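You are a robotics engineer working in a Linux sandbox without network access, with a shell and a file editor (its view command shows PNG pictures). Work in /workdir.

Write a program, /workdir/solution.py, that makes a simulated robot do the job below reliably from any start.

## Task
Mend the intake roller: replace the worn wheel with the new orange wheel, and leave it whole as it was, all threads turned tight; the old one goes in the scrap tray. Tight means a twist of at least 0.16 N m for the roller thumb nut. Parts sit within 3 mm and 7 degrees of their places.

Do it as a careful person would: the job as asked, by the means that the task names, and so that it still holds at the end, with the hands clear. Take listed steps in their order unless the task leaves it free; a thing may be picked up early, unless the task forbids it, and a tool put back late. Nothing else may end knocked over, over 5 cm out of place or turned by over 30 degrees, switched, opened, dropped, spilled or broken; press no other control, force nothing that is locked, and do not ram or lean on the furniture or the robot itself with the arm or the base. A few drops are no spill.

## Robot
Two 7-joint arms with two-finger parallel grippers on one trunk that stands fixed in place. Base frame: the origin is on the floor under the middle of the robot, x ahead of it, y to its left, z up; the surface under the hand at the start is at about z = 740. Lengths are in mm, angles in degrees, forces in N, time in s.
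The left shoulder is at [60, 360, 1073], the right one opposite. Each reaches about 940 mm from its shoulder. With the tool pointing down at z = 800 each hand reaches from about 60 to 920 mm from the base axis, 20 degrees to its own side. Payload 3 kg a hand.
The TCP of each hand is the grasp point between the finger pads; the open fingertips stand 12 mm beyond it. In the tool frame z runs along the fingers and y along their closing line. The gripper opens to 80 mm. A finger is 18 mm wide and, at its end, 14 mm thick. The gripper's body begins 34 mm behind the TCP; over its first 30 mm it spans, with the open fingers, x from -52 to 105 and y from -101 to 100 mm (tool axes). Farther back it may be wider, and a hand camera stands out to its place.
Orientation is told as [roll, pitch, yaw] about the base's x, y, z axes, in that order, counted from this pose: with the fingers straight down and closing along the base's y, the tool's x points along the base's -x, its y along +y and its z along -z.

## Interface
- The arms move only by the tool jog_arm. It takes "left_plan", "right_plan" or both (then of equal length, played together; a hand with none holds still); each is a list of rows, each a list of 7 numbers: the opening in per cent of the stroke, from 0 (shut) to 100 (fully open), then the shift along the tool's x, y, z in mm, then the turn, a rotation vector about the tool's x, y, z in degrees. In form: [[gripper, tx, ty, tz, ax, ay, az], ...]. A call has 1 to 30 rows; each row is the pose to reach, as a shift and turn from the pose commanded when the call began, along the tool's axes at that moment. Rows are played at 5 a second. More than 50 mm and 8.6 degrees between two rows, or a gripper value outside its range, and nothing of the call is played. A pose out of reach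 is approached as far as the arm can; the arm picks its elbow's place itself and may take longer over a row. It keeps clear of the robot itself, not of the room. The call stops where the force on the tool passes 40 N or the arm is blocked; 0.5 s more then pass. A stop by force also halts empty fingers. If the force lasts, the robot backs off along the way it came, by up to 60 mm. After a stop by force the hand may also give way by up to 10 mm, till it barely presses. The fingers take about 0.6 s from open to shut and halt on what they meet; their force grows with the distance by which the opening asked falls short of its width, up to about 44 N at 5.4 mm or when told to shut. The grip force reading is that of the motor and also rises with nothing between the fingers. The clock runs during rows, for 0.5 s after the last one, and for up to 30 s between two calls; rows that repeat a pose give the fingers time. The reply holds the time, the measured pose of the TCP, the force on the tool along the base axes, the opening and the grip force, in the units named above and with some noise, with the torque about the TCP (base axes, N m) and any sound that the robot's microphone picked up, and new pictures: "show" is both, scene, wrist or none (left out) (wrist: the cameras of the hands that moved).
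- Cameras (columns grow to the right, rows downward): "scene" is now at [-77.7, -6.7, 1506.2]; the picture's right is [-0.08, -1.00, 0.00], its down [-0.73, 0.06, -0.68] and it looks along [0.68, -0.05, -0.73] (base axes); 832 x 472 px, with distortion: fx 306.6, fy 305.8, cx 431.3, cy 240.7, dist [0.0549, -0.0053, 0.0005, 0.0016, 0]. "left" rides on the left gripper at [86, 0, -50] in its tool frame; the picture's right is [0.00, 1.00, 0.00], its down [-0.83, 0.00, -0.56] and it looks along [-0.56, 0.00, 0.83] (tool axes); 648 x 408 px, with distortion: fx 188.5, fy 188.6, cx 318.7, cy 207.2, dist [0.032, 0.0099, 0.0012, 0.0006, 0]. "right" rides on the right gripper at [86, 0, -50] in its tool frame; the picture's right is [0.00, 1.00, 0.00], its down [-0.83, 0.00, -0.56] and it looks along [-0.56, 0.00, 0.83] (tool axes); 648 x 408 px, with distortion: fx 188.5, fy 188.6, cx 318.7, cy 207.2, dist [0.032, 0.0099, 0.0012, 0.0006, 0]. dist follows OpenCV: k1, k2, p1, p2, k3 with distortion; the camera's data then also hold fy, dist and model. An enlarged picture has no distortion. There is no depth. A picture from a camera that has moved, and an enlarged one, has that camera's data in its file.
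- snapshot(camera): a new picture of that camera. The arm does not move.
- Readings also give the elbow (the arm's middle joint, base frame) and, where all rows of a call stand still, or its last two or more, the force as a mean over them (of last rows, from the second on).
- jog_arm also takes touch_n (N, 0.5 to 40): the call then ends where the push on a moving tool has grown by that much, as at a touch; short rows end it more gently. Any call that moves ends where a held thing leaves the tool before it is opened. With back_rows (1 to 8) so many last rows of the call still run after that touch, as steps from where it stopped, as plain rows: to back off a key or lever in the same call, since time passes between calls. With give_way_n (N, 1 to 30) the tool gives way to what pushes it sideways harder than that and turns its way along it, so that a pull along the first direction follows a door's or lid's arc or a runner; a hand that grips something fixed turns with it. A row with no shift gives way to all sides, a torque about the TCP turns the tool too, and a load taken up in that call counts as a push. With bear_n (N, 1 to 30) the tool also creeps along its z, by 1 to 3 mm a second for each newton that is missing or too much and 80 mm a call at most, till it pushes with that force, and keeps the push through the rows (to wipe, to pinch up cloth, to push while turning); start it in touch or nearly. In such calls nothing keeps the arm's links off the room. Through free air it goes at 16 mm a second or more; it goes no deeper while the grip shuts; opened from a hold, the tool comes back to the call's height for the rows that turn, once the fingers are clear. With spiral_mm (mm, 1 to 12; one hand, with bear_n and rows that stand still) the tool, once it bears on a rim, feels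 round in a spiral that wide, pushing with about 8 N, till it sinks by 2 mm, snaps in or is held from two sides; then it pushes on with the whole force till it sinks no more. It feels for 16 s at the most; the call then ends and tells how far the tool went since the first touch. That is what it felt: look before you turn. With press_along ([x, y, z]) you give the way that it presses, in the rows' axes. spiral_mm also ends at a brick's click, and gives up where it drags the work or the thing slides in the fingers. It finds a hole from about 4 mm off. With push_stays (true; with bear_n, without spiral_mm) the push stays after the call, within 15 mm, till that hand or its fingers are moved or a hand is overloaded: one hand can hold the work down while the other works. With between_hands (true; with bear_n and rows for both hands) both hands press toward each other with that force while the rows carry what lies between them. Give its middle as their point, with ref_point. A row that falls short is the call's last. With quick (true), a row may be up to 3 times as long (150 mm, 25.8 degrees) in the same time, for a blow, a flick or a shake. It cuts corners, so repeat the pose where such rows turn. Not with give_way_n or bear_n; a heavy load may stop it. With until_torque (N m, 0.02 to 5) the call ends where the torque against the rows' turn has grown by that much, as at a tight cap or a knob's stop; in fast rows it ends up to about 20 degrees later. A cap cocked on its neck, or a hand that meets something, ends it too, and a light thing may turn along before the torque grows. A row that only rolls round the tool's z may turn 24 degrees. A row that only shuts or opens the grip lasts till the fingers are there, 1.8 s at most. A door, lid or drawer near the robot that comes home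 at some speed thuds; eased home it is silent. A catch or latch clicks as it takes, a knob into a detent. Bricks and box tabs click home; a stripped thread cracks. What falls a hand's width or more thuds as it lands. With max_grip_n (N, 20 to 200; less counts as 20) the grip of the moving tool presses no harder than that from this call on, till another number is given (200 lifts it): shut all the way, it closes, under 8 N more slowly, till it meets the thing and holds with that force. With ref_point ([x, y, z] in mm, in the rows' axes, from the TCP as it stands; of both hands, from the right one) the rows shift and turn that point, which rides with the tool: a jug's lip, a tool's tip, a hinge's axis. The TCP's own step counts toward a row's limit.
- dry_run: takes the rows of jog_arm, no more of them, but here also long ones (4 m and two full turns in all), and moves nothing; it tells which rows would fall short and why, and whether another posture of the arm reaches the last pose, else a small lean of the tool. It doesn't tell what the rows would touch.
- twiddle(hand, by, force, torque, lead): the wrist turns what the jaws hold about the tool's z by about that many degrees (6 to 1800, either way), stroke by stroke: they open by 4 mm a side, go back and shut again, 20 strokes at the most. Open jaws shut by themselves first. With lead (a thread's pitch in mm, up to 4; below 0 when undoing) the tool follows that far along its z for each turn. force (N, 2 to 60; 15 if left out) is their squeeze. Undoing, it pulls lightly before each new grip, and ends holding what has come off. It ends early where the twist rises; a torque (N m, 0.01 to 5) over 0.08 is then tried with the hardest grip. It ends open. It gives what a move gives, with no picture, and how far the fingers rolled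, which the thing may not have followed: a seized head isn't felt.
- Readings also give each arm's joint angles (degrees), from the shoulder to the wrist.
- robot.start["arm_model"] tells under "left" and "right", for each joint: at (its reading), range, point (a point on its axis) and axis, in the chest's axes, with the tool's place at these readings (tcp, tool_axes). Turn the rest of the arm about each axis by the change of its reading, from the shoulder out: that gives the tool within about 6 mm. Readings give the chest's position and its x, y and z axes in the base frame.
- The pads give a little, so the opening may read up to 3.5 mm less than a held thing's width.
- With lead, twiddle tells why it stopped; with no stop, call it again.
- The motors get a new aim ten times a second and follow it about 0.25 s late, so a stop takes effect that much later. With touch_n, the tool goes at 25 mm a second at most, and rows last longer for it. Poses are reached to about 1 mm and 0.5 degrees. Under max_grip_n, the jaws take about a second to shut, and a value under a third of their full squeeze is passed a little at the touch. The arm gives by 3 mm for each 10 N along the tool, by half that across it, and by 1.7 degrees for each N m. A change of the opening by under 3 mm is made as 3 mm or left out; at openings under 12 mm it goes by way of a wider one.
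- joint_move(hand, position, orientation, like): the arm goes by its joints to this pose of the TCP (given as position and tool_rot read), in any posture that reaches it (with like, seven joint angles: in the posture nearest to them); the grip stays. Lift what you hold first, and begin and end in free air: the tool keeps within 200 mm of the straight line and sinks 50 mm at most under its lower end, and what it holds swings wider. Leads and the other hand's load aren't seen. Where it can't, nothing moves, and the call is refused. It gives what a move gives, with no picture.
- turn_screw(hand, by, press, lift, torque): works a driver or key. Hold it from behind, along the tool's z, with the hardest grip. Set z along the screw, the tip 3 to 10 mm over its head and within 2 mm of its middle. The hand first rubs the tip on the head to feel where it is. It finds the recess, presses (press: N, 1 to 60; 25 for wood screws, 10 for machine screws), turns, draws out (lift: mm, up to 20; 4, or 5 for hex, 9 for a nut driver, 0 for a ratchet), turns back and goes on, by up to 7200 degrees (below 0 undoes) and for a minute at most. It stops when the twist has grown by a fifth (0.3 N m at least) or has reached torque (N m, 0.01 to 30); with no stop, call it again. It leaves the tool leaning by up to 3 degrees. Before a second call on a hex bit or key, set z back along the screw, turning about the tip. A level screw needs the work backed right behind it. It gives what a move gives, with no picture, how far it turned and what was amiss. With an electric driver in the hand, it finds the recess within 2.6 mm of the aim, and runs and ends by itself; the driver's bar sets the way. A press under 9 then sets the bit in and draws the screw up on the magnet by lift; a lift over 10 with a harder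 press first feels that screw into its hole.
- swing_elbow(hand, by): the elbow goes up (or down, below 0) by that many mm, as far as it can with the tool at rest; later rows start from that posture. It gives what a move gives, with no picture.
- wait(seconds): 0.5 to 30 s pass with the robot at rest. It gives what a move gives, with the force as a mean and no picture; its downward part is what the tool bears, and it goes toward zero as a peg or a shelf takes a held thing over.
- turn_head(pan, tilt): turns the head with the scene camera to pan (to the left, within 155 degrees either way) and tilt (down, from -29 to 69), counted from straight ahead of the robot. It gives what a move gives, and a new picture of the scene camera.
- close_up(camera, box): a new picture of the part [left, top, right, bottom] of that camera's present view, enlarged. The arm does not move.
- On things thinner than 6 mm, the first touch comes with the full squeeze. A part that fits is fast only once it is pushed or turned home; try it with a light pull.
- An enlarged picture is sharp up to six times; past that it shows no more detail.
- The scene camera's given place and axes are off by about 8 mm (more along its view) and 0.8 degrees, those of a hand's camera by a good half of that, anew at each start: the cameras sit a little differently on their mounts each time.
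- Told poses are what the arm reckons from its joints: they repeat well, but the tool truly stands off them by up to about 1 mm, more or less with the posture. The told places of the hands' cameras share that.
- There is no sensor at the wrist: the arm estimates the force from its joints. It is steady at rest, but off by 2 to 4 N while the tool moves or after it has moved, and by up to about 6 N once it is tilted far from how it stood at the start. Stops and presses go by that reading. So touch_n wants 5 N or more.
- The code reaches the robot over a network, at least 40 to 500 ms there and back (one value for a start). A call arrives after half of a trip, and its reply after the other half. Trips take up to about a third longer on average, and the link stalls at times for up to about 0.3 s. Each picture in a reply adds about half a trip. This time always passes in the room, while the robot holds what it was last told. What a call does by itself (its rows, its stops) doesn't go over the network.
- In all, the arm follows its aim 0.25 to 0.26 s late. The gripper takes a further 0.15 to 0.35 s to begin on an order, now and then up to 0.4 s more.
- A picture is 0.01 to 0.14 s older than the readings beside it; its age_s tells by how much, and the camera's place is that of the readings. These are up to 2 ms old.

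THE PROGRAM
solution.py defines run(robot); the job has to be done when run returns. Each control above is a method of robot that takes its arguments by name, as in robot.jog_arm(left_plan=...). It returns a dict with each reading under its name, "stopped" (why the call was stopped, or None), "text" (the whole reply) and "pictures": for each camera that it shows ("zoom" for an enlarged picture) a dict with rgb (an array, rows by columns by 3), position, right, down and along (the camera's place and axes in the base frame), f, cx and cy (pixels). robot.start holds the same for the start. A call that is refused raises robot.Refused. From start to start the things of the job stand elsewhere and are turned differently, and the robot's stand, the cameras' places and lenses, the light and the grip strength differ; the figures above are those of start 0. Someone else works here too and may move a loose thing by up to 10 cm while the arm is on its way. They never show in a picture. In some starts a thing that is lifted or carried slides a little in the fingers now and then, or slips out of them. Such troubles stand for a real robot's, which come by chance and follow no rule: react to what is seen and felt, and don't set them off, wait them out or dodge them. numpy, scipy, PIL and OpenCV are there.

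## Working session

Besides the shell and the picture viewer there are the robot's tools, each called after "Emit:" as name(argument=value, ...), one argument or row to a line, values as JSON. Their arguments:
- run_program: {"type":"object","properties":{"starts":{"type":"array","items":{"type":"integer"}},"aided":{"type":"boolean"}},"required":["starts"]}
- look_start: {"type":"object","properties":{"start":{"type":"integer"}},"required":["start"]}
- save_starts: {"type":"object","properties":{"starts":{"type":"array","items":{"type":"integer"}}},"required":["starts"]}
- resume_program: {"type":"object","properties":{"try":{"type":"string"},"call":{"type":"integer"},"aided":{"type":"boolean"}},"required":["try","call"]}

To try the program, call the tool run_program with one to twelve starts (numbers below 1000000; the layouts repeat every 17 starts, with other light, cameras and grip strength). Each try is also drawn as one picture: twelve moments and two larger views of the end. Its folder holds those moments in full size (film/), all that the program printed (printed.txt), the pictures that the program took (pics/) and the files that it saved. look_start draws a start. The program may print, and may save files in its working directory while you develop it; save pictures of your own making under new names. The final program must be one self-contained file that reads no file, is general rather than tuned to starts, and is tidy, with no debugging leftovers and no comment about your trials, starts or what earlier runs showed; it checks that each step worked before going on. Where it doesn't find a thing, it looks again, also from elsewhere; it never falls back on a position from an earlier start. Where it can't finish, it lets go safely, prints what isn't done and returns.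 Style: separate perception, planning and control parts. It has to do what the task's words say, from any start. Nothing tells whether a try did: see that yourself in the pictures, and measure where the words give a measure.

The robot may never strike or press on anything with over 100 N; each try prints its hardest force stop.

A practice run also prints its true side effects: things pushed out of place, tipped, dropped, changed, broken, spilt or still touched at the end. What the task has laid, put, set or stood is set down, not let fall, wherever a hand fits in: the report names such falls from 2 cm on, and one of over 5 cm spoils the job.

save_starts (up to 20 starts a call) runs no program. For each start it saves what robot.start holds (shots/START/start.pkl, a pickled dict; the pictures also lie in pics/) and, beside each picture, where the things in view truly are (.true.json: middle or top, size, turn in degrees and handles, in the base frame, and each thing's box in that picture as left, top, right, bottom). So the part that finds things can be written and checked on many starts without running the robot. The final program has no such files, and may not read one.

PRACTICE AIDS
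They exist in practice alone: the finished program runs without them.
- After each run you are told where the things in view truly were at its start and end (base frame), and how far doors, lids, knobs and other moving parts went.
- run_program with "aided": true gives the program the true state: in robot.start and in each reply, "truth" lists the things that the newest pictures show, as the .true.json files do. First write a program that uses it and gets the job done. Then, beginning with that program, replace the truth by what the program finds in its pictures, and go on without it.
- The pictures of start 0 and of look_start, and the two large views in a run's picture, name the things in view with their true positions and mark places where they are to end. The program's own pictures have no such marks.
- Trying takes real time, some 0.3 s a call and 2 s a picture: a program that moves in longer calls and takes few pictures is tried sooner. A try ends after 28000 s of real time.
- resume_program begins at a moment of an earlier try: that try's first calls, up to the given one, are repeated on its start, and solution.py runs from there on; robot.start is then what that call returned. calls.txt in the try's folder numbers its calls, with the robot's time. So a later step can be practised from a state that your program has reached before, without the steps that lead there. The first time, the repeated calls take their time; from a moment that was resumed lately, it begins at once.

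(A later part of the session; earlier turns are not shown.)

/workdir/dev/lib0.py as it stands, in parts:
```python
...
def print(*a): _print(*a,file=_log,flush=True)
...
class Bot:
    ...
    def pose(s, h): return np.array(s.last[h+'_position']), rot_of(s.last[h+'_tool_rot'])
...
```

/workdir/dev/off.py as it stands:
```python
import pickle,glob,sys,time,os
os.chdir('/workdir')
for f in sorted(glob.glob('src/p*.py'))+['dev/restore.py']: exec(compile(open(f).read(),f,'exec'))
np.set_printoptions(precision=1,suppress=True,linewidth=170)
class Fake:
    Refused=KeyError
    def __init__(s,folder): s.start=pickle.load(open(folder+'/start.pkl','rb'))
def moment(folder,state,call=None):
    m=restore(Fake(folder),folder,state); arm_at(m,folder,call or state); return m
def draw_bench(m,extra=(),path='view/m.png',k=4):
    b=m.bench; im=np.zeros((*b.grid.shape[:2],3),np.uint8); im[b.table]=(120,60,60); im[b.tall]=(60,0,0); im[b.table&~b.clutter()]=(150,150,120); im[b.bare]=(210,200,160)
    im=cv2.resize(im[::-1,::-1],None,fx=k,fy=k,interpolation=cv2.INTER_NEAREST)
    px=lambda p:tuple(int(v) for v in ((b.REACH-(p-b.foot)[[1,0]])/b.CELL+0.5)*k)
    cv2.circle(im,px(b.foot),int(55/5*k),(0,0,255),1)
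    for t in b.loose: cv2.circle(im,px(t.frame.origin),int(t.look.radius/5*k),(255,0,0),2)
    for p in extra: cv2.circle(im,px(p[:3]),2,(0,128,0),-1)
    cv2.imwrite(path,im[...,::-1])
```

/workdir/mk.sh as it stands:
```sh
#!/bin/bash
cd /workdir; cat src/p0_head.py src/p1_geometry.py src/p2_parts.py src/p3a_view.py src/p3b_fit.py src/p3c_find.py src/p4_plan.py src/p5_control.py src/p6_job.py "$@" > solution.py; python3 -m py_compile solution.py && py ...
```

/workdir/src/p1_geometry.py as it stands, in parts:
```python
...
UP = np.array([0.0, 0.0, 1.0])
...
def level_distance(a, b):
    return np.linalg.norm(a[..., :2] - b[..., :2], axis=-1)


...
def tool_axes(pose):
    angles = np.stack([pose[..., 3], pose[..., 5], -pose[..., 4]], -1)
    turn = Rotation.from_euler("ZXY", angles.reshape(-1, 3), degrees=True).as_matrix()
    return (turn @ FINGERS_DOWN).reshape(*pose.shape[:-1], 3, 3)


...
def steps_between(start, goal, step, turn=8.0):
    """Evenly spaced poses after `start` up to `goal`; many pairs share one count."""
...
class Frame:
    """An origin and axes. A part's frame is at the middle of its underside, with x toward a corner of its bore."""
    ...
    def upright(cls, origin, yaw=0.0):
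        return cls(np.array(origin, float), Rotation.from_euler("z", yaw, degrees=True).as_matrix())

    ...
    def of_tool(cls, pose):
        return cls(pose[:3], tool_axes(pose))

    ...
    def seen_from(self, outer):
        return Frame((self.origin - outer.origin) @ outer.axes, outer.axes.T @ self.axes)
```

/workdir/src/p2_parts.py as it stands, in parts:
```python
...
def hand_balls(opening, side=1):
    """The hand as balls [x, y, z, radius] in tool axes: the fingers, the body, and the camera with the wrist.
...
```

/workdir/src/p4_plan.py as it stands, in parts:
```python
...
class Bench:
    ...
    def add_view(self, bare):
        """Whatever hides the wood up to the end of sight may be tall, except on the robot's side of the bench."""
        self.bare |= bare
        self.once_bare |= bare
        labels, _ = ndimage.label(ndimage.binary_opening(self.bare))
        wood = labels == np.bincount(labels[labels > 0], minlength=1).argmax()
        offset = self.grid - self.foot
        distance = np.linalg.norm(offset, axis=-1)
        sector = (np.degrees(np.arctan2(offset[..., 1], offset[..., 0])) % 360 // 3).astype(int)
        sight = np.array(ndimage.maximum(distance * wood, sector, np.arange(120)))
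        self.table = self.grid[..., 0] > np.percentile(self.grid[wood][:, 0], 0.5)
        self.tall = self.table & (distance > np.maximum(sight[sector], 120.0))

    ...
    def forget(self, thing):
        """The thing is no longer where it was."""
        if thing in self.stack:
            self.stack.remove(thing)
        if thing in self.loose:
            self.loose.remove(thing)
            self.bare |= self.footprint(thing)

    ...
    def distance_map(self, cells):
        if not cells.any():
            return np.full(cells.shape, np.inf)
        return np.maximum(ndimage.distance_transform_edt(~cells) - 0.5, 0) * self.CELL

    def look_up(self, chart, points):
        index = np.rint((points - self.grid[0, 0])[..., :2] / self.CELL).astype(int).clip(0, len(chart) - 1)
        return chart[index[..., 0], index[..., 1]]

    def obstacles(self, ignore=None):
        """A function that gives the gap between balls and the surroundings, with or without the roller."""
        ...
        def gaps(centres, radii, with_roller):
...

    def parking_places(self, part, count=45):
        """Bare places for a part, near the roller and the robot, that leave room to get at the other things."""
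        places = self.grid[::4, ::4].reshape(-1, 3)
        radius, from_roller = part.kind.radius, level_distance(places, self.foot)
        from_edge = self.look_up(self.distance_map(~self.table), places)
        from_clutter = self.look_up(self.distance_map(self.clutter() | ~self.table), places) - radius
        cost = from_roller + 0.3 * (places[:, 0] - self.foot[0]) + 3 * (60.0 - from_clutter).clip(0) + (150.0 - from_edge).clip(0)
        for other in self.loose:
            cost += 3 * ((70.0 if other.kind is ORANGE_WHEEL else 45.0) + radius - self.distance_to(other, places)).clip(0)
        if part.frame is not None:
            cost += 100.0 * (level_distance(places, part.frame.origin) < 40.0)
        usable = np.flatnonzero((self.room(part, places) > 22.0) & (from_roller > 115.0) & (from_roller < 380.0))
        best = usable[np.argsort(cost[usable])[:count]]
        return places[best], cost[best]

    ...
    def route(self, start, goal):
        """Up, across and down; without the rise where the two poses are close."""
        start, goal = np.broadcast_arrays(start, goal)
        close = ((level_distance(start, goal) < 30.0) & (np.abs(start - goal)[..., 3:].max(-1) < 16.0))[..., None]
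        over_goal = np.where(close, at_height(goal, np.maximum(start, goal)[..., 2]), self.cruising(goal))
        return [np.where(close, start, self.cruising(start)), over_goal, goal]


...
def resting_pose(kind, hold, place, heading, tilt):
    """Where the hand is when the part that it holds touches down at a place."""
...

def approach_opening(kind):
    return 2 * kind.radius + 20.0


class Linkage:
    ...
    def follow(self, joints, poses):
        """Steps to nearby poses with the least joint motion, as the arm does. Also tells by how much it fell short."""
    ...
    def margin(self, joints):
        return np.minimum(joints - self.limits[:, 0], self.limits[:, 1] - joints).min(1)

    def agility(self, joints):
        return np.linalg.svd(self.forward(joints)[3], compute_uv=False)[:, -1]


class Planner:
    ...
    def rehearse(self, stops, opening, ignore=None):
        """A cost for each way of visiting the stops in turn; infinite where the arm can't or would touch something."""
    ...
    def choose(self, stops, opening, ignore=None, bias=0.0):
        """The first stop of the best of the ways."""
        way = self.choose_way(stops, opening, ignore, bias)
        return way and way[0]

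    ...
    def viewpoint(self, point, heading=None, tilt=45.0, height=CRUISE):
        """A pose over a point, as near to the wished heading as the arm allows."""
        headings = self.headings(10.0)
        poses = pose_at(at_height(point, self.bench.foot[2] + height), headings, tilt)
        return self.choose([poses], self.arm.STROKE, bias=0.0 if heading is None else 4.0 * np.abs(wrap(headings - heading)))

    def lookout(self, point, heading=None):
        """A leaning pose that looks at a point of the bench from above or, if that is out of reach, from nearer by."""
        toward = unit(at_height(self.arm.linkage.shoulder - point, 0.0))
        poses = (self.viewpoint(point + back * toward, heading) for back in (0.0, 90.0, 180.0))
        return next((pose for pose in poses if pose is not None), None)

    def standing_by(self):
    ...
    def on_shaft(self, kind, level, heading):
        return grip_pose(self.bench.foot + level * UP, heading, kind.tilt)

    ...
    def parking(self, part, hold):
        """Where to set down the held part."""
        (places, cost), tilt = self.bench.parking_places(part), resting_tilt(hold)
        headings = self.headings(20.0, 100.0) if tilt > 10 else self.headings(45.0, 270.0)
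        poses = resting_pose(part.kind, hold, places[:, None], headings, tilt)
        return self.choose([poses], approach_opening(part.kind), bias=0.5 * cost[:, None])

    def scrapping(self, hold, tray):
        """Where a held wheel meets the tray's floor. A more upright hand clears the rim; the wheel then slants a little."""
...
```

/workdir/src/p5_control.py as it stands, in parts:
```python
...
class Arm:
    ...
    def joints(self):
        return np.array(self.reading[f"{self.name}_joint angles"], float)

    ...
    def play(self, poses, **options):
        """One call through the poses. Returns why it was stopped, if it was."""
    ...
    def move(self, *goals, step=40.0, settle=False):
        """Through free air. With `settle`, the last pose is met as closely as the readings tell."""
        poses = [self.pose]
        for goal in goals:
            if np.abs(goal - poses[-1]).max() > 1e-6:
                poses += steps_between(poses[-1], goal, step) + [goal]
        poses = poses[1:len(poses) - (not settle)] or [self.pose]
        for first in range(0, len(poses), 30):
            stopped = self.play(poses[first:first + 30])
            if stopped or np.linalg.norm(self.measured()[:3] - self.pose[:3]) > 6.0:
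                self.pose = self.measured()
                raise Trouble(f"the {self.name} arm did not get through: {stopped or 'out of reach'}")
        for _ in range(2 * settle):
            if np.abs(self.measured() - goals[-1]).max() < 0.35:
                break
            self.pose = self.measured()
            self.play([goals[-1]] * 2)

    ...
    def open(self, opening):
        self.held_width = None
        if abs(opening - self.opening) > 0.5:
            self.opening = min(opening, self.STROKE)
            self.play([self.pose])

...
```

View /workdir/view/m.png

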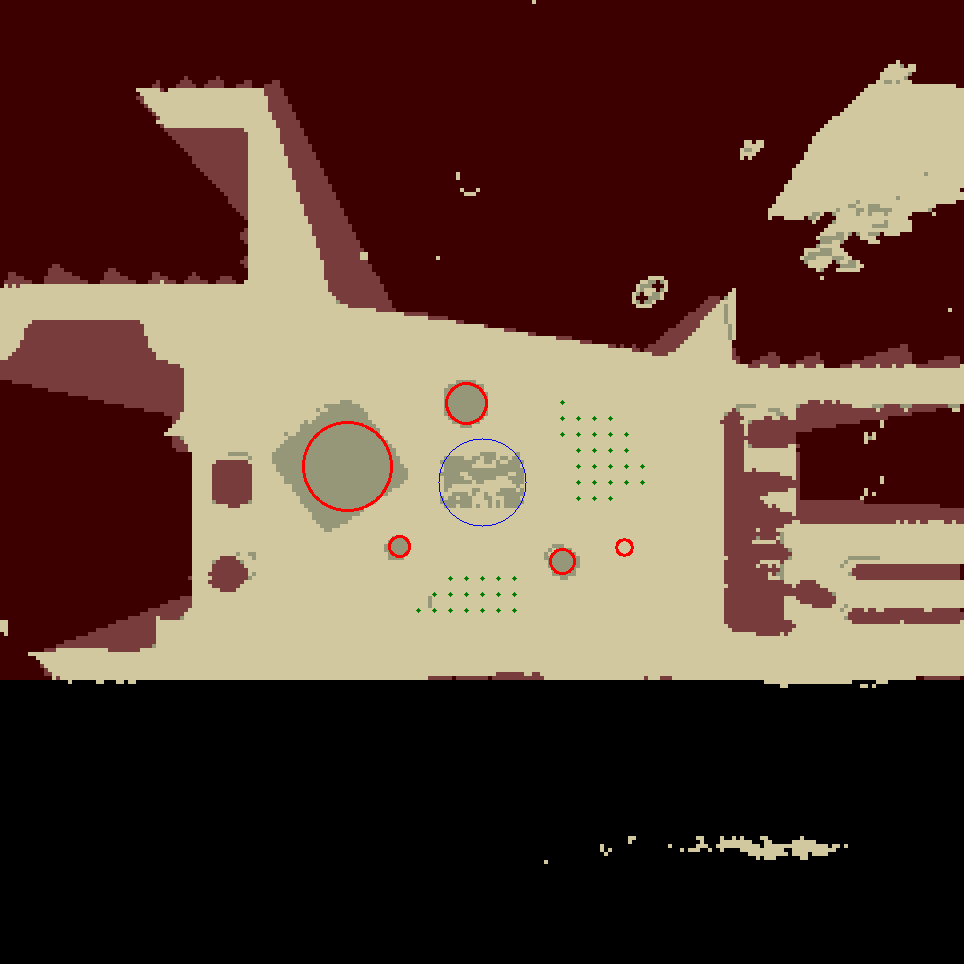

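```bash
cd /workdir && cat >> dev/off.py <<'E'
def why(h,stops,opening,ignore=None):
    """per candidate: min gap, min margin(joint), max short, final joints"""
    P=h.planner; stops=[s.reshape(-1,6) for s in np.broadcast_arrays(*stops)]; n=len(stops[0]); L=h.arm.linkage; gaps=P.bench.obstacles(ignore)
    balls=np.concatenate(hand_balls(opening,L.side)); radii=np.concatenate([balls[:,3],L.FOREARM[:,2]])
    J=np.tile(h.arm.joints,(n,1)); here=np.tile(h.arm.pose,(n,1)); gap=np.full(n,999.); mar=np.full((n,7),999.); sh=np.zeros(n)
    for stop in stops:
        for c in P.bench.route(here,stop):
            for poses in steps_between(here,c,45.,12.):
                J,fa,s=L.follow(J,poses); cen=np.concatenate([poses[:,None,:3]+balls[:,:3]@tool_axes(poses).transpose(0,2,1),fa],1)
                gap=np.minimum(gap,gaps(cen,radii,level_distance(poses,P.bench.foot)>6)); sh=np.maximum(sh,s)
                mar=np.minimum(mar,np.minimum(J-L.limits[:,0],L.limits[:,1]-J))
            here=c
    cost=P.rehearse(stops,opening,ignore)
    for i in range(n): print(stops[-1][i].round(0),f'gap {gap[i]:.0f} margin {mar[i].min():.0f}(j{mar[i].argmin()+1}) short {sh[i]:.0f} agil {L.agility(J[i:i+1])[0]:.0f} cost {cost[i]:.0f}',J[i].round(0))
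E
python3 - <<'E'
exec(open('/workdir/dev/off.py').read())
m=moment('runs/026_start9',149); h=m.main; part=m.parts[2]
print(h.arm.pose,h.arm.joints)
why(h,[h.planner.on_shaft(part.kind,part.level,np.arange(-60,160,15.))],70.)
E
awk '$3=="left"' runs/026_start9/moves.txt | awk 'NR<16 || NR>80' | sed 's/F \[.*o / /' | cut -c1-170 | head -50
```

```text
[ 661.2 -163.8  801.4   22.    44.8    0.2] [ 43.  63.   6.  65. -64.  53. -70.]
[755.  20. 912. -60.  45.   0.] gap -2 margin 11(j7) short 0 agil 67 cost inf [ -25.   65.   58.   94.  -49.   15. -198.]
[754.  20. 912. -45.  45.   0.] gap 2 margin 35(j6) short 0 agil 44 cost 208 [ -12.   52.   38.   96.  -53.    2. -169.]
[754.  20. 912. -30.  45.   0.] gap 6 margin 30(j6) short 0 agil 27 cost 232 [  10.   44.   11.   94.  -64.   -3. -131.]
[754.  19. 912. -15.  45.   0.] gap 9 margin 38(j6) short 0 agil 32 cost 184 [  19.   42.    2.   92.  -77.    5. -100.]
[754.  19. 912.   0.  45.   0.] gap 12 margin 39(j4) short 0 agil 51 cost 97 [ 23.  40.   2.  92. -76.  19. -88.]
[754.  19. 912.  15.  45.   0.] gap -21 margin 39(j4) short 0 agil 71 cost inf [ 26.  41.   3.  90. -70.  33. -81.]
[754.  19. 912.  30.  45.   0.] gap -20 margin 39(j4) short 0 agil 84 cost inf [ 29.  44.   3.  84. -63.  47. -76.]
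[754.  18. 912.  45.  45.   0.] gap 1 margin 39(j4) short 0 agil 76 cost inf [ 32.  49.   4.  73. -56.  62. -71.]
[755.  18. 912.  60.  45.   0.] gap 8 margin 26(j4) short 0 agil 52 cost 130 [ 34.  58.   3.  57. -49.  77. -67.]
[755.  18. 912.  75.  45.   0.] gap -17 margin -11(j4) short 114 agil 11 cost inf [ 41.  67. -12.  33. -29.  89. -65.]
[755.  18. 912.  90.  45.   0.] gap 40 margin -5(j4) short 290 agil 5 cost inf [ 43.  70. -36.  24.  -0. 100. -64.]
[755.  18. 912. 105.  45.   0.] gap -6 margin -12(j4) short 177 agil 8 cost inf [ 52.  66. -40.  32.  -3.  96. -62.]
[756.  18. 912. 120.  45.   0.] gap 7 margin -10(j4) short 219 agil 13 cost inf [ 41.  80. -23.  19.  10. 109. -53.]
[756.  18. 912. 135.  45.   0.] gap 0 margin -10(j4) short 242 agil 12 cost inf [ 55.  65. -27.  34.  -3.  92. -44.]
[756.  19. 912. 150.  45.   0.] gap 6 margin -10(j4) short 355 agil 11 cost inf [ 58.  62. -22.  34.   2.  93. -34.]
2 6.5 left 12 {} [744.9, 29.9, 1040.4] [-0.1, -0.1, 0.0]  79.9 0.1 [18, 44, 12, 57, -9, 78, 29] False
3 7.8 left 2 {} [744.9, 30.2, 1040.2] [-0.1, -0.1, 0.0]  79.9 0.0 [18, 44, 12, 57, -9, 78, 29] False
6 13.4 left 15 {} [758.2, 16.2, 1014.7] [-0.1, 0.1, -110.2]  79.9 0.0 [13, 53, 26, 48, -21, 81, -77] False
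9 17.6 left 8 {} [754.8, 19.0, 995.4] [-0.3, 45.1, -140.2]  79.9 0.3 [26, 41, 11, 76, -59, 63, -77] False
10 18.9 left 2 {} [754.9, 20.3, 994.3] [0.1, 44.8, -140.3]  79.9 0.1 [25, 41, 11, 77, -59, 63, -77] False
11 20.2 left 2 {} [755.2, 19.0, 994.6] [0.1, 44.8, -140.3]  79.9 0.0 [25, 41, 11, 76, -59, 63, -77] False
14 23.6 left 5 {} [754.8, 18.2, 1070.7] [-0.2, 45.4, -170.1]  79.9 0.1 [15, 28, 16, 90, -61, 39, -100] False
15 25.0 left 2 {} [754.7, 19.8, 1069.4] [-0.2, 44.9, -170.0]  79.9 0.1 [15, 28, 16, 91, -60, 39, -100] False
16 26.3 left 2 {} [754.7, 18.7, 1069.6] [0.5, 44.9, -170.0]  79.9 0.1 [15, 28, 16, 91, -60, 38, -100] False
19 30.6 left 9 {} [755.5, 18.4, 995.1] [0.3, 45.3, 130.1]  79.9 0.2 [-23, 51, 55, 97, -47, 13, -181] False
20 31.9 left 2 {} [754.0, 18.9, 995.1] [0.1, 44.8, 129.5]  79.9 0.1 [-23, 51, 56, 97, -47, 14, -182] False
21 33.2 left 2 {} [754.9, 18.9, 995.0] [0.1, 44.8, 130.0]  79.9 0.0 [-23, 51, 55, 97, -47, 14, -181] False
24 37.2 left 8 {} [755.0, 19.5, 1015.1] [0.1, 0.1, 150.1]  79.9 0.1 [5, 56, 44, 50, -35, 83, -171] False
25 38.6 left 2 {} [755.7, 18.2, 1015.1] [0.1, 0.1, 150.1]  79.9 0.1 [5, 56, 44, 50, -35, 83, -172] False
26 39.9 left 2 {} [755.6, 19.4, 1015.1] [-0.3, -0.2, 149.6]  79.9 0.1 [5, 56, 43, 49, -36, 84, -172] False
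103 173.6 left 1 {} [754.9, 18.8, 964.0] [-0.2, 0.2, 72.4]  35.9 0.1 [32, 50, -10, 58, 8, 71, 95] False
104 176.9 left 12 {} [755.2, 19.2, 963.9] [0.1, 0.4, 143.1]  35.9 0.2 [8, 54, 32, 57, -27, 74, -180] False
105 178.0 left 1 {} [755.1, 19.1, 964.3] [0.2, 0.4, 143.7]  35.9 0.1 [8, 54, 32, 57, -26, 74, -179] False
106 179.3 left 2 {} [755.2, 19.1, 964.3] [0.2, -0.3, 143.7]  35.9 0.0 [8, 54, 32, 56, -26, 75, -180] False
107 181.1 left 1 {'max_grip_n': 40.0} [754.9, 18.7, 964.2] [0.2, -0.3, 143.7]  24.4 36.9 [8, 54, 32, 56, -26, 75, -180] False
108 184.4 left 12 {} [754.9, 18.8, 964.9] [0.4, 0.1, 71.8]  24.4 37.6 [32, 50, -10, 57, 8, 73, 94] False
109 185.7 left 2 {} [754.6, 19.1, 967.8] [0.4, 0.0, 71.7]  24.4 37.6 [31, 50, -10, 56, 8, 73, 94] False
110 187.4 left 4 {} [754.5, 18.9, 995.2] [0.4, 0.0, 71.6]  24.4 37.2 [31, 50, -10, 53, 8, 77, 94] False
112 195.6 left 30 {} [684.3, 108.5, 995.8] [-0.3, 0.0, -166.0]  24.4 37.7 [-1, 28, 27, 93, -14, 61, -135] False
113 198.7 left 11 {} [673.9, 120.3, 786.5] [-0.2, -0.3, 162.1]  24.4 36.9 [-1, 46, 24, 99, -27, 41, -159] False
114 201.3 left 8 {'touch_n': 6.0} [674.9, 120.3, 753.9] [-0.2, -0.4, 162.1]  24.4 37.6 [0, 50, 23, 97, -29, 39, -159] True
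115 202.8 left 1 {} [674.5, 121.4, 754.0] [-0.2, -0.4, 162.1]  41.4 0.2 [0, 50, 23, 97, -29, 39, -159] False
116 204.3 left 3 {} [662.7, 125.0, 798.1] [-0.2, -0.4, 162.1]  41.4 0.0 [-2, 43, 25, 102, -27, 40, -159] False
118 209.9 left 18 {} [753.5, 18.7, 995.3] [0.5, 45.0, -127.7]  79.9 0.1 [31, 46, 6, 66, -52, 74, -73] False
119 211.2 left 2 {} [754.4, 19.1, 995.2] [-0.6, 45.0, -128.5]  79.9 0.0 [31, 47, 6, 65, -52, 74, -74] False
120 212.5 left 2 {} [754.6, 18.2, 995.1] [0.4, 45.0, -127.8]  79.9 0.0 [31, 46, 6, 65, -52, 74, -73] False
122 215.2 left 1 {} [754.7, 18.2, 995.2] [0.4, 45.0, -127.2]  51.1 0.1 [31, 47, 6, 65, -52, 74, -73] False
123 216.6 left 2 {} [754.9, 18.3, 963.2] [0.4, 45.1, -127.2]  51.1 0.1 [31, 49, 6, 66, -53, 72, -71] False
124 218.1 left 3 {'touch_n': 8.0} [755.2, 18.0, 949.3] [0.4, 45.0, -127.3]  51.1 0.1 [31, 50, 6, 66, -53, 71, -70] False
125 220.0 left 1 {'max_grip_n': 35.0} [754.8, 18.1, 949.6] [0.3, 45.1, -127.7]  30.7 32.9 [31, 49, 6, 66, -53, 71, -70] False
126 222.2 left 6 {} [754.2, 17.7, 995.0] [0.4, 45.0, -127.7]  30.7 32.6 [31, 46, 6, 65, -52, 74, -73] False
128 226.3 left 11 {} [655.4, -81.3, 789.6] [0.5, 45.0, -127.5]  30.7 33.1 [42, 63, 6, 64, -53, 71, -55] False
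129 228.9 left 8 {'touch_n': 6.0} [654.7, -82.1, 757.3] [0.3, 44.9, -127.6]  30.7 32.9 [42, 68, 5, 60, -54, 70, -54] True
130 230.2 left 1 {} [654.8, -82.0, 757.2] [0.3, 44.9, -127.6]  47.7 0.0 [42, 68, 5, 60, -54, 70, -54] False
131 231.7 left 3 {} [647.6, -91.2, 801.3] [0.3, 44.9, -127.6]  47.7 0.1 [43, 62, 6, 63, -53, 72, -55] False
133 235.6 left 10 {} [754.1, 18.3, 996.2] [-0.2, 44.7, -118.1]  79.5 0.0 [34, 54, 3, 51, -47, 85, -72] False
135 237.6 left 1 {} [754.4, 18.6, 995.6] [-0.1, 44.9, -118.0]  79.5 0.1 [34, 54, 3, 51, -47, 85, -72] False
136 239.0 left 2 {} [755.1, 17.9, 995.0] [0.4, 45.2, -117.1]  79.5 0.0 [35, 55, 3, 50, -47, 85, -71] False
137 240.3 left 2 {} [755.0, 17.8, 995.1] [-0.2, 44.9, -118.1]  79.5 0.1 [34, 55, 3, 50, -47, 85, -72] False
139 243.2 left 1 {} [755.0, 17.8, 995.0] [-0.2, 44.9, -118.1]  40.3 0.0 [34, 55, 3, 50, -47, 85, -72] False
140 244.8 left 3 {} [754.8, 18.7, 939.2] [-0.1, 44.9, -118.0]  40.3 0.1 [34, 58, 2, 53, -47, 81, -68] False
141 246.3 left 3 {'touch_n': 8.0} [755.0, 18.4, 924.7] [-0.1, 44.9, -118.1]  40.3 0.0 [34, 59, 2, 53, -47, 80, -67] False
142 248.2 left 1 {'max_grip_n': 35.0} [755.0, 18.4, 924.9] [-0.1, 44.9, -118.1]  20.4 33.0 [34, 59, 2, 53, -47, 80, -67] False
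143 250.8 left 8 {} [755.1, 19.0, 995.0] [-0.2, 44.9, -118.1]  20.4 33.0 [35, 54, 2, 51, -46, 85, -72] False
145 255.2 left 12 {} [673.0, -159.7, 789.0] [-0.2, 45.1, -158.1]  20.4 34.0 [43, 66, 6, 62, -64, 52, -71] False
```

```bash
cd /workdir && python3 - <<'E'
exec(open('/workdir/dev/off.py').read())
m=moment('runs/026_start9',149); h=m.main; part=m.parts[2]; L=h.arm.linkage; b=m.bench
gaps=b.obstacles(None); balls=np.concatenate(hand_balls(70.,L.side)); radii=np.concatenate([balls[:,3],L.FOREARM[:,2]])
for hd in (15.,0.):
  stop=h.planner.on_shaft(part.kind,part.level,np.array([hd])); J=h.arm.joints[None]; here=h.arm.pose[None]
  for c in b.route(here,stop):
    for poses in steps_between(here,c,45.,12.):
        J,fa,s=L.follow(J,poses); cen=np.concatenate([poses[:,None,:3]+balls[:,:3]@tool_axes(poses).transpose(0,2,1),fa],1)[0]
        g=gaps(cen[:,None],radii[:,None],np.repeat(level_distance(poses,b.foot)>6,len(cen)))
        i=g.argmin(); print(poses[0].round(0),g[i].round(0),i,len(balls),cen[i].round(0),radii[i],b.look_up(b.distance_map(b.tall),cen[i]))
    here=c
E
```

```text
[ 661. -164.  840.   22.   45.    0.] 40.0 76 75 [ 455.  -66. 1047.] 56.0 90.50537618869137
[ 661. -164.  879.   22.   45.    0.] 58.0 76 75 [ 452.  -64. 1080.] 56.0 93.54686356149273
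[ 661. -164.  918.   22.   45.    0.] 76.0 76 75 [ 448.  -63. 1112.] 56.0 89.69544457292886
[ 661. -164.  957.   22.   45.    0.] 102.0 76 75 [ 445.  -62. 1143.] 56.0 93.024865872714
[ 661. -164.  995.   22.   45.    0.] 115.0 24 75 [ 574. -101. 1033.] 11.0 125.26932339180638
[ 680. -127.  995.   21.   45.    0.] 91.0 78 75 [ 467. -104. 1098.] 55.0 120.99089035228468
[698. -91. 995.  19.  45.   0.] 56.0 78 75 [ 486.  -64. 1096.] 55.0 76.55694150420948
[717. -54. 995.  18.  45.   0.] 30.0 78 75 [ 504.  -25. 1094.] 55.0 32.85533905932738
[736. -18. 995.  16.  45.   0.] 22.0 78 75 [ 521.   14. 1092.] 55.0 8.680339887498949
[754.  19. 995.  15.  45.   0.] 23.0 78 75 [ 539.   52. 1089.] 55.0 27.5
[754.  19. 954.  15.  45.   0.] -9.0 78 75 [ 542.   59. 1052.] 55.0 27.913812651491096
[754.  19. 912.  15.  45.   0.] -21.0 78 75 [ 546.   65. 1016.] 55.0 33.90054944640259
[ 661. -164.  840.   22.   45.    0.] 40.0 76 75 [ 455.  -66. 1047.] 56.0 90.50537618869137
[ 661. -164.  879.   22.   45.    0.] 58.0 76 75 [ 452.  -64. 1080.] 56.0 93.54686356149273
[ 661. -164.  918.   22.   45.    0.] 76.0 76 75 [ 448.  -63. 1112.] 56.0 89.69544457292886
[ 661. -164.  957.   22.   45.    0.] 102.0 76 75 [ 445.  -62. 1143.] 56.0 93.024865872714
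[ 661. -164.  995.   22.   45.    0.] 115.0 24 75 [ 574. -101. 1033.] 11.0 125.26932339180638
[ 680. -127.  995.   18.   45.    0.] 82.0 78 75 [ 468.  -95. 1096.] 55.0 109.86102527122115
[698. -91. 995.  13.  45.   0.] 42.0 78 75 [ 487.  -46. 1093.] 55.0 57.91522986797286
[717. -54. 995.   9.  45.   0.] 19.0 78 75 [ 507.    2. 1089.] 55.0 4.5710678118654755
[736. -17. 995.   4.  45.   0.] 15.0 78 75 [ 526.   48. 1084.] 55.0 13.311388300841898
[754.  19. 995.   0.  45.   0.] 26.0 78 75 [ 545.   93. 1079.] 55.0 50.65072906367325
[754.  19. 954.   0.  45.   0.] 12.0 78 75 [ 551.  102. 1043.] 55.0 61.531242374328485
[754.  19. 912.   0.  45.   0.] 14.0 78 75 [ 557.  110. 1008.] 55.0 68.56335201775947
```

```bash
cd /workdir && python3 - <<'E'
p='src/p4_plan.py'; s=open(p).read()
s=s.replace("self.tall = self.table & (distance > np.maximum(sight[sector], 120.0))","self.tall = ndimage.binary_opening(self.table & (distance > np.maximum(sight[sector], 120.0)), iterations=4)")
s=s.replace('''def parking_places(self, part, count=45):
        """Bare places for a part, near the roller and the robot, that leave room to get at the other things."""
        places = self.grid[::4, ::4].reshape(-1, 3)''','''def parking_places(self, part):
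        """Bare places for a part, with costs. The first are near the roller and leave room to get at the other things."""
        places = self.grid[::6, ::6].reshape(-1, 3)''')
s=s.replace("best = usable[np.argsort(cost[usable])[:count]]","best = usable[np.argsort(cost[usable])]")
s=s.replace('''        poses = resting_pose(part.kind, hold, places[:, None], headings, tilt)
        return self.choose([poses], approach_opening(part.kind), bias=0.5 * cost[:, None])
''','''        poses = resting_pose(part.kind, hold, places[:, None], headings, tilt)
        return first(self.choose([poses[some]], approach_opening(part.kind), bias=0.5 * cost[some, None])
                     for some in (slice(60), slice(60, None)))
''')
s=s.replace('''        poses = (self.viewpoint(point + back * toward, heading) for back in (0.0, 90.0, 180.0))
        return next((pose for pose in poses if pose is not None), None)
''','''        return first(self.viewpoint(point + back * toward, heading) for back in (0.0, 90.0, 180.0))
''')
s=s.replace('''def approach_opening(kind):''','''def first(plans):
    return next((plan for plan in plans if plan is not None), None)


def approach_opening(kind):''')
open(p,'w').write(s)
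p='src/p5_control.py'; s=open(p).read()
s=s.replace("for first in range(0, len(poses), 30):\n            stopped = self.play(poses[first:first + 30])","for index in range(0, len(poses), 30):\n            stopped = self.play(poses[index:index + 30])")
open(p,'w').write(s)
E
python3 - <<'E'
exec(open('/workdir/dev/off.py').read())
m=moment('runs/026_start9',149,157); h=m.main; part=m.parts[2]; m.bench.forget(part)
m.bench.tall=ndimage.binary_opening(m.bench.tall,iterations=4)
grip=h.planner.on_shaft(part.kind,part.level,h.arm.pose[3]); hold=Frame.upright(m.bench.foot+part.level*UP).seen_from(Frame.of_tool(grip))
pl,c=m.bench.parking_places(part); print(len(pl)); t=time.time()
print(h.planner.parking(part,hold),time.time()-t)
E
for s in 8 4; do grep -A22 'STEP scrap' runs/026_start$s/log.txt | head -22 | cut -c1-150; done; grep -A30 'NOTE drag' runs/026_start8/log.txt | cut -c1-150
```

```text
97
[634.2  48.7 756.8  21.8  45.    0. ] 0.3729135990142822
[175] t=295.5 STEP scrap worn wheel
[178] t=299.2    identify scrap tray 0 [645.    5.2 739.6] yaw 11.7 lean 0.0 share 0.99 err [-0.   0.2  9.1] tilt None
[178] t=299.2    plan right at_shaft 17/67 3.8
[185] t=311.3    felt False [-0.4 -0.3  1. ]
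[188] t=316.9    see_in_hand worn wheel 0 [ 705.5 -127.6  976.7] yaw -90.2 lean 0.4 share 0.97 err [-0.4  1.4 -0.9] tilt 0
[188] t=316.9    hold shift 1.3 lean 0.2 raw [-1.5  0.7  2.2]
[188] t=316.9    plan right scrapping 241/615 64.0
[190] t=323.9    felt False [-1.8 -0.2  1.4]
[195] t=329.9    identify scrap tray 0 [647.5   3.8 739.5] yaw 11.5 lean 0.0 share 1.00 err [-0.5  0.8  9. ] tilt None
[198] t=332.2    identify worn wheel 0 [642.7   6.5 743.4] yaw 8.6 lean 0.0 share 0.97 err [-0.3  1.5 -0.2] tilt 0
[198] t=332.2 STEP put_on orange wheel
[198] t=332.2    plan right fitting 0/357 inf
[201] t=336.2    identify orange wheel 0 [ 840.2 -119.1  738.6] yaw 39.1 lean 0.0 share 1.00 err [-0.8  0.9 -1. ] tilt 0
[201] t=336.2    plan right fitting 0/357 inf
[201] t=336.2    plan right taking 0/330 inf
[201] t=336.2    plan left taking 0/330 inf
[201] t=336.2    plan right dragging 2/444 182.6
[201] t=336.2    plan right dragging 15/1197 10.0
[201] t=336.2    plan right dragging 3/38 207.8
[201] t=336.2 NOTE drag right orange wheel
[204] t=341.2    identify orange wheel 0 [ 840.3 -119.2  738.6] yaw 39.1 lean 0.0 share 1.00 err [-0.7  0.8 -1. ] tilt 0
[204] t=341.2    plan right dragging 2/444 183.2
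[177] t=305.0 STEP scrap worn wheel
[180] t=309.8    identify scrap tray 0 [715.2  57.6 739.1] yaw 5.3 lean 0.0 share 0.99 err [0.2 2.6 8.6] tilt None
[180] t=309.8    plan right at_shaft 17/67 6.6
[187] t=321.3    felt False [-0.6  0.4  0.5]
[190] t=327.6    see_in_hand worn wheel 0 [655.8 -77.4 977.6] yaw 30.9 lean 0.8 share 0.93 err [-0.2  1.5 -1. ] tilt 0
[190] t=327.6    hold shift 1.5 lean 0.5 raw [-1.8  1.2  1.9]
[190] t=327.6    plan right scrapping 70/615 69.4
[192] t=334.6    felt False [-0.6  1.   2.4]
[197] t=340.6    identify scrap tray 0 [717.7  57.  739.8] yaw 5.4 lean 0.0 share 1.00 err [0.7 3.  9.3] tilt None
[200] t=343.1    identify worn wheel 0 [715.7  62.6 743.5] yaw 11.4 lean 0.0 share 1.00 err [ 0.7  2.6 -0.1] tilt 0
[200] t=343.1 STEP put_on orange wheel
[200] t=343.1    plan right fitting 0/357 inf
[203] t=347.2    identify orange wheel 0 [ 768.9 -128.9  739. ] yaw -7.2 lean 0.0 share 1.00 err [ 0.9  2.1 -0.7] tilt 0
[203] t=347.2    plan right fitting 0/357 inf
[203] t=347.2    plan right taking 7/330 113.7
[203] t=347.2 NOTE shift right orange wheel
[206] t=350.8    identify orange wheel 0 [ 769.  -128.8  738.9] yaw -7.1 lean 0.0 share 1.00 err [ 1.   2.2 -0.8] tilt 0
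[206] t=350.8    plan right taking 7/330 113.1
[206] t=350.8    pick right orange wheel [ 772.  -129.9  756.7  342.5   15.     0. ]
[208] t=356.2    identify orange wheel 0 [ 768.  -129.8  739.2] yaw -7.2 lean 0.0 share 1.00 err [-0.   1.2 -0.4] tilt 0
[210] t=360.4    felt False [-0.7  0.9 -0.7]
[212] t=365.3    plan right parking 290/495 4.6
[201] t=336.2 NOTE drag right orange wheel
[204] t=341.2    identify orange wheel 0 [ 840.3 -119.2  738.6] yaw 39.1 lean 0.0 share 1.00 err [-0.7  0.8 -1. ] tilt 0
[204] t=341.2    plan right dragging 2/444 183.2
[204] t=341.2    plan right dragging 15/1197 10.0
[204] t=341.2    plan right dragging 3/38 206.9
[208] t=353.1    felt True [-0.2 -0.   3.5]
[210] t=359.9    plan right fitting 9/357 97.3
[213] t=362.4    identify orange wheel 0 [ 840.8 -207.4  738.6] yaw 39.2 lean 0.0 share 1.00 err [-0.2 -0.4 -1.1] tilt 0
[213] t=362.4    plan right fitting 6/357 116.0
[213] t=362.4    pick right orange wheel [ 840.2 -208.   757.8  402.4   45.     0. ]
[215] t=366.5    identify orange wheel 0 [ 840.6 -206.9  739. ] yaw 39.1 lean 0.0 share 1.00 err [-0.4  0.1 -0.7] tilt 0
[217] t=370.7    felt False [ 0.4  0.6 -0.1]
[219] t=375.4    plan right seating 3/7 19.8
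[223] t=382.3    see_in_hand orange wheel 0 [ 705.8 -127.1  977.8] yaw -90.2 lean 0.8 share 1.00 err [-0.1  0.8 -0.8] tilt 0
[223] t=382.3    hold shift 0.8 lean 0.7 raw [-2.1  0.7  0.6]
[226] t=387.9    felt True [-0.5 -0.8 85.5]
[230] t=401.8    TEXT the right tool went since the first touch: [-1.3, -2.1, -79.7]
[231] t=403.1    felt True [ 0.2 -0.2  5.4]
[234] t=406.2    level_on_shaft orange wheel 0 [ 705.  -129.2  856.8] yaw -50.1 lean 0.0 share 0.80 err [-0.   0.8 -0.9] tilt 0
[234] t=406.2    level orange wheel 117.2
[234] t=406.2 STEP put_on spacer
[234] t=406.2    plan right fitting 56/357 27.2
[237] t=410.0    identify spacer 0 [544.  -67.6 745. ] yaw -9.6 lean 0.0 share 1.00 err [0.  0.4 5.5] tilt 0
[237] t=410.0    plan right fitting 61/357 17.7
[237] t=410.0    pick right spacer [543.  -67.1 757.8 333.5  45.    0. ]
[239] t=415.8    identify spacer 0 [544.4 -67.5 740.9] yaw -9.8 lean 0.0 share 0.94 err [0.4 0.5 1.4] tilt 0
[241] t=419.8    felt False [-0.2  0.6 -0.3]
[243] t=424.5    plan right seating 3/7 6.0
[247] t=429.2    see_in_hand spacer 0 [ 705.9 -128.4  979.7] yaw -29.4 lean 0.8 share 0.96 err [0.  0.7 0.2] tilt 0
[247] t=429.2    hold shift 1.2 lean 0.7 raw [0.7 1.  0.6]
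[250] t=434.8    felt True [ 0.1 -0.3 73.4]
```

```bash
cd /workdir && ./mk.sh dev/harness.py
```

```text
(no output)
```

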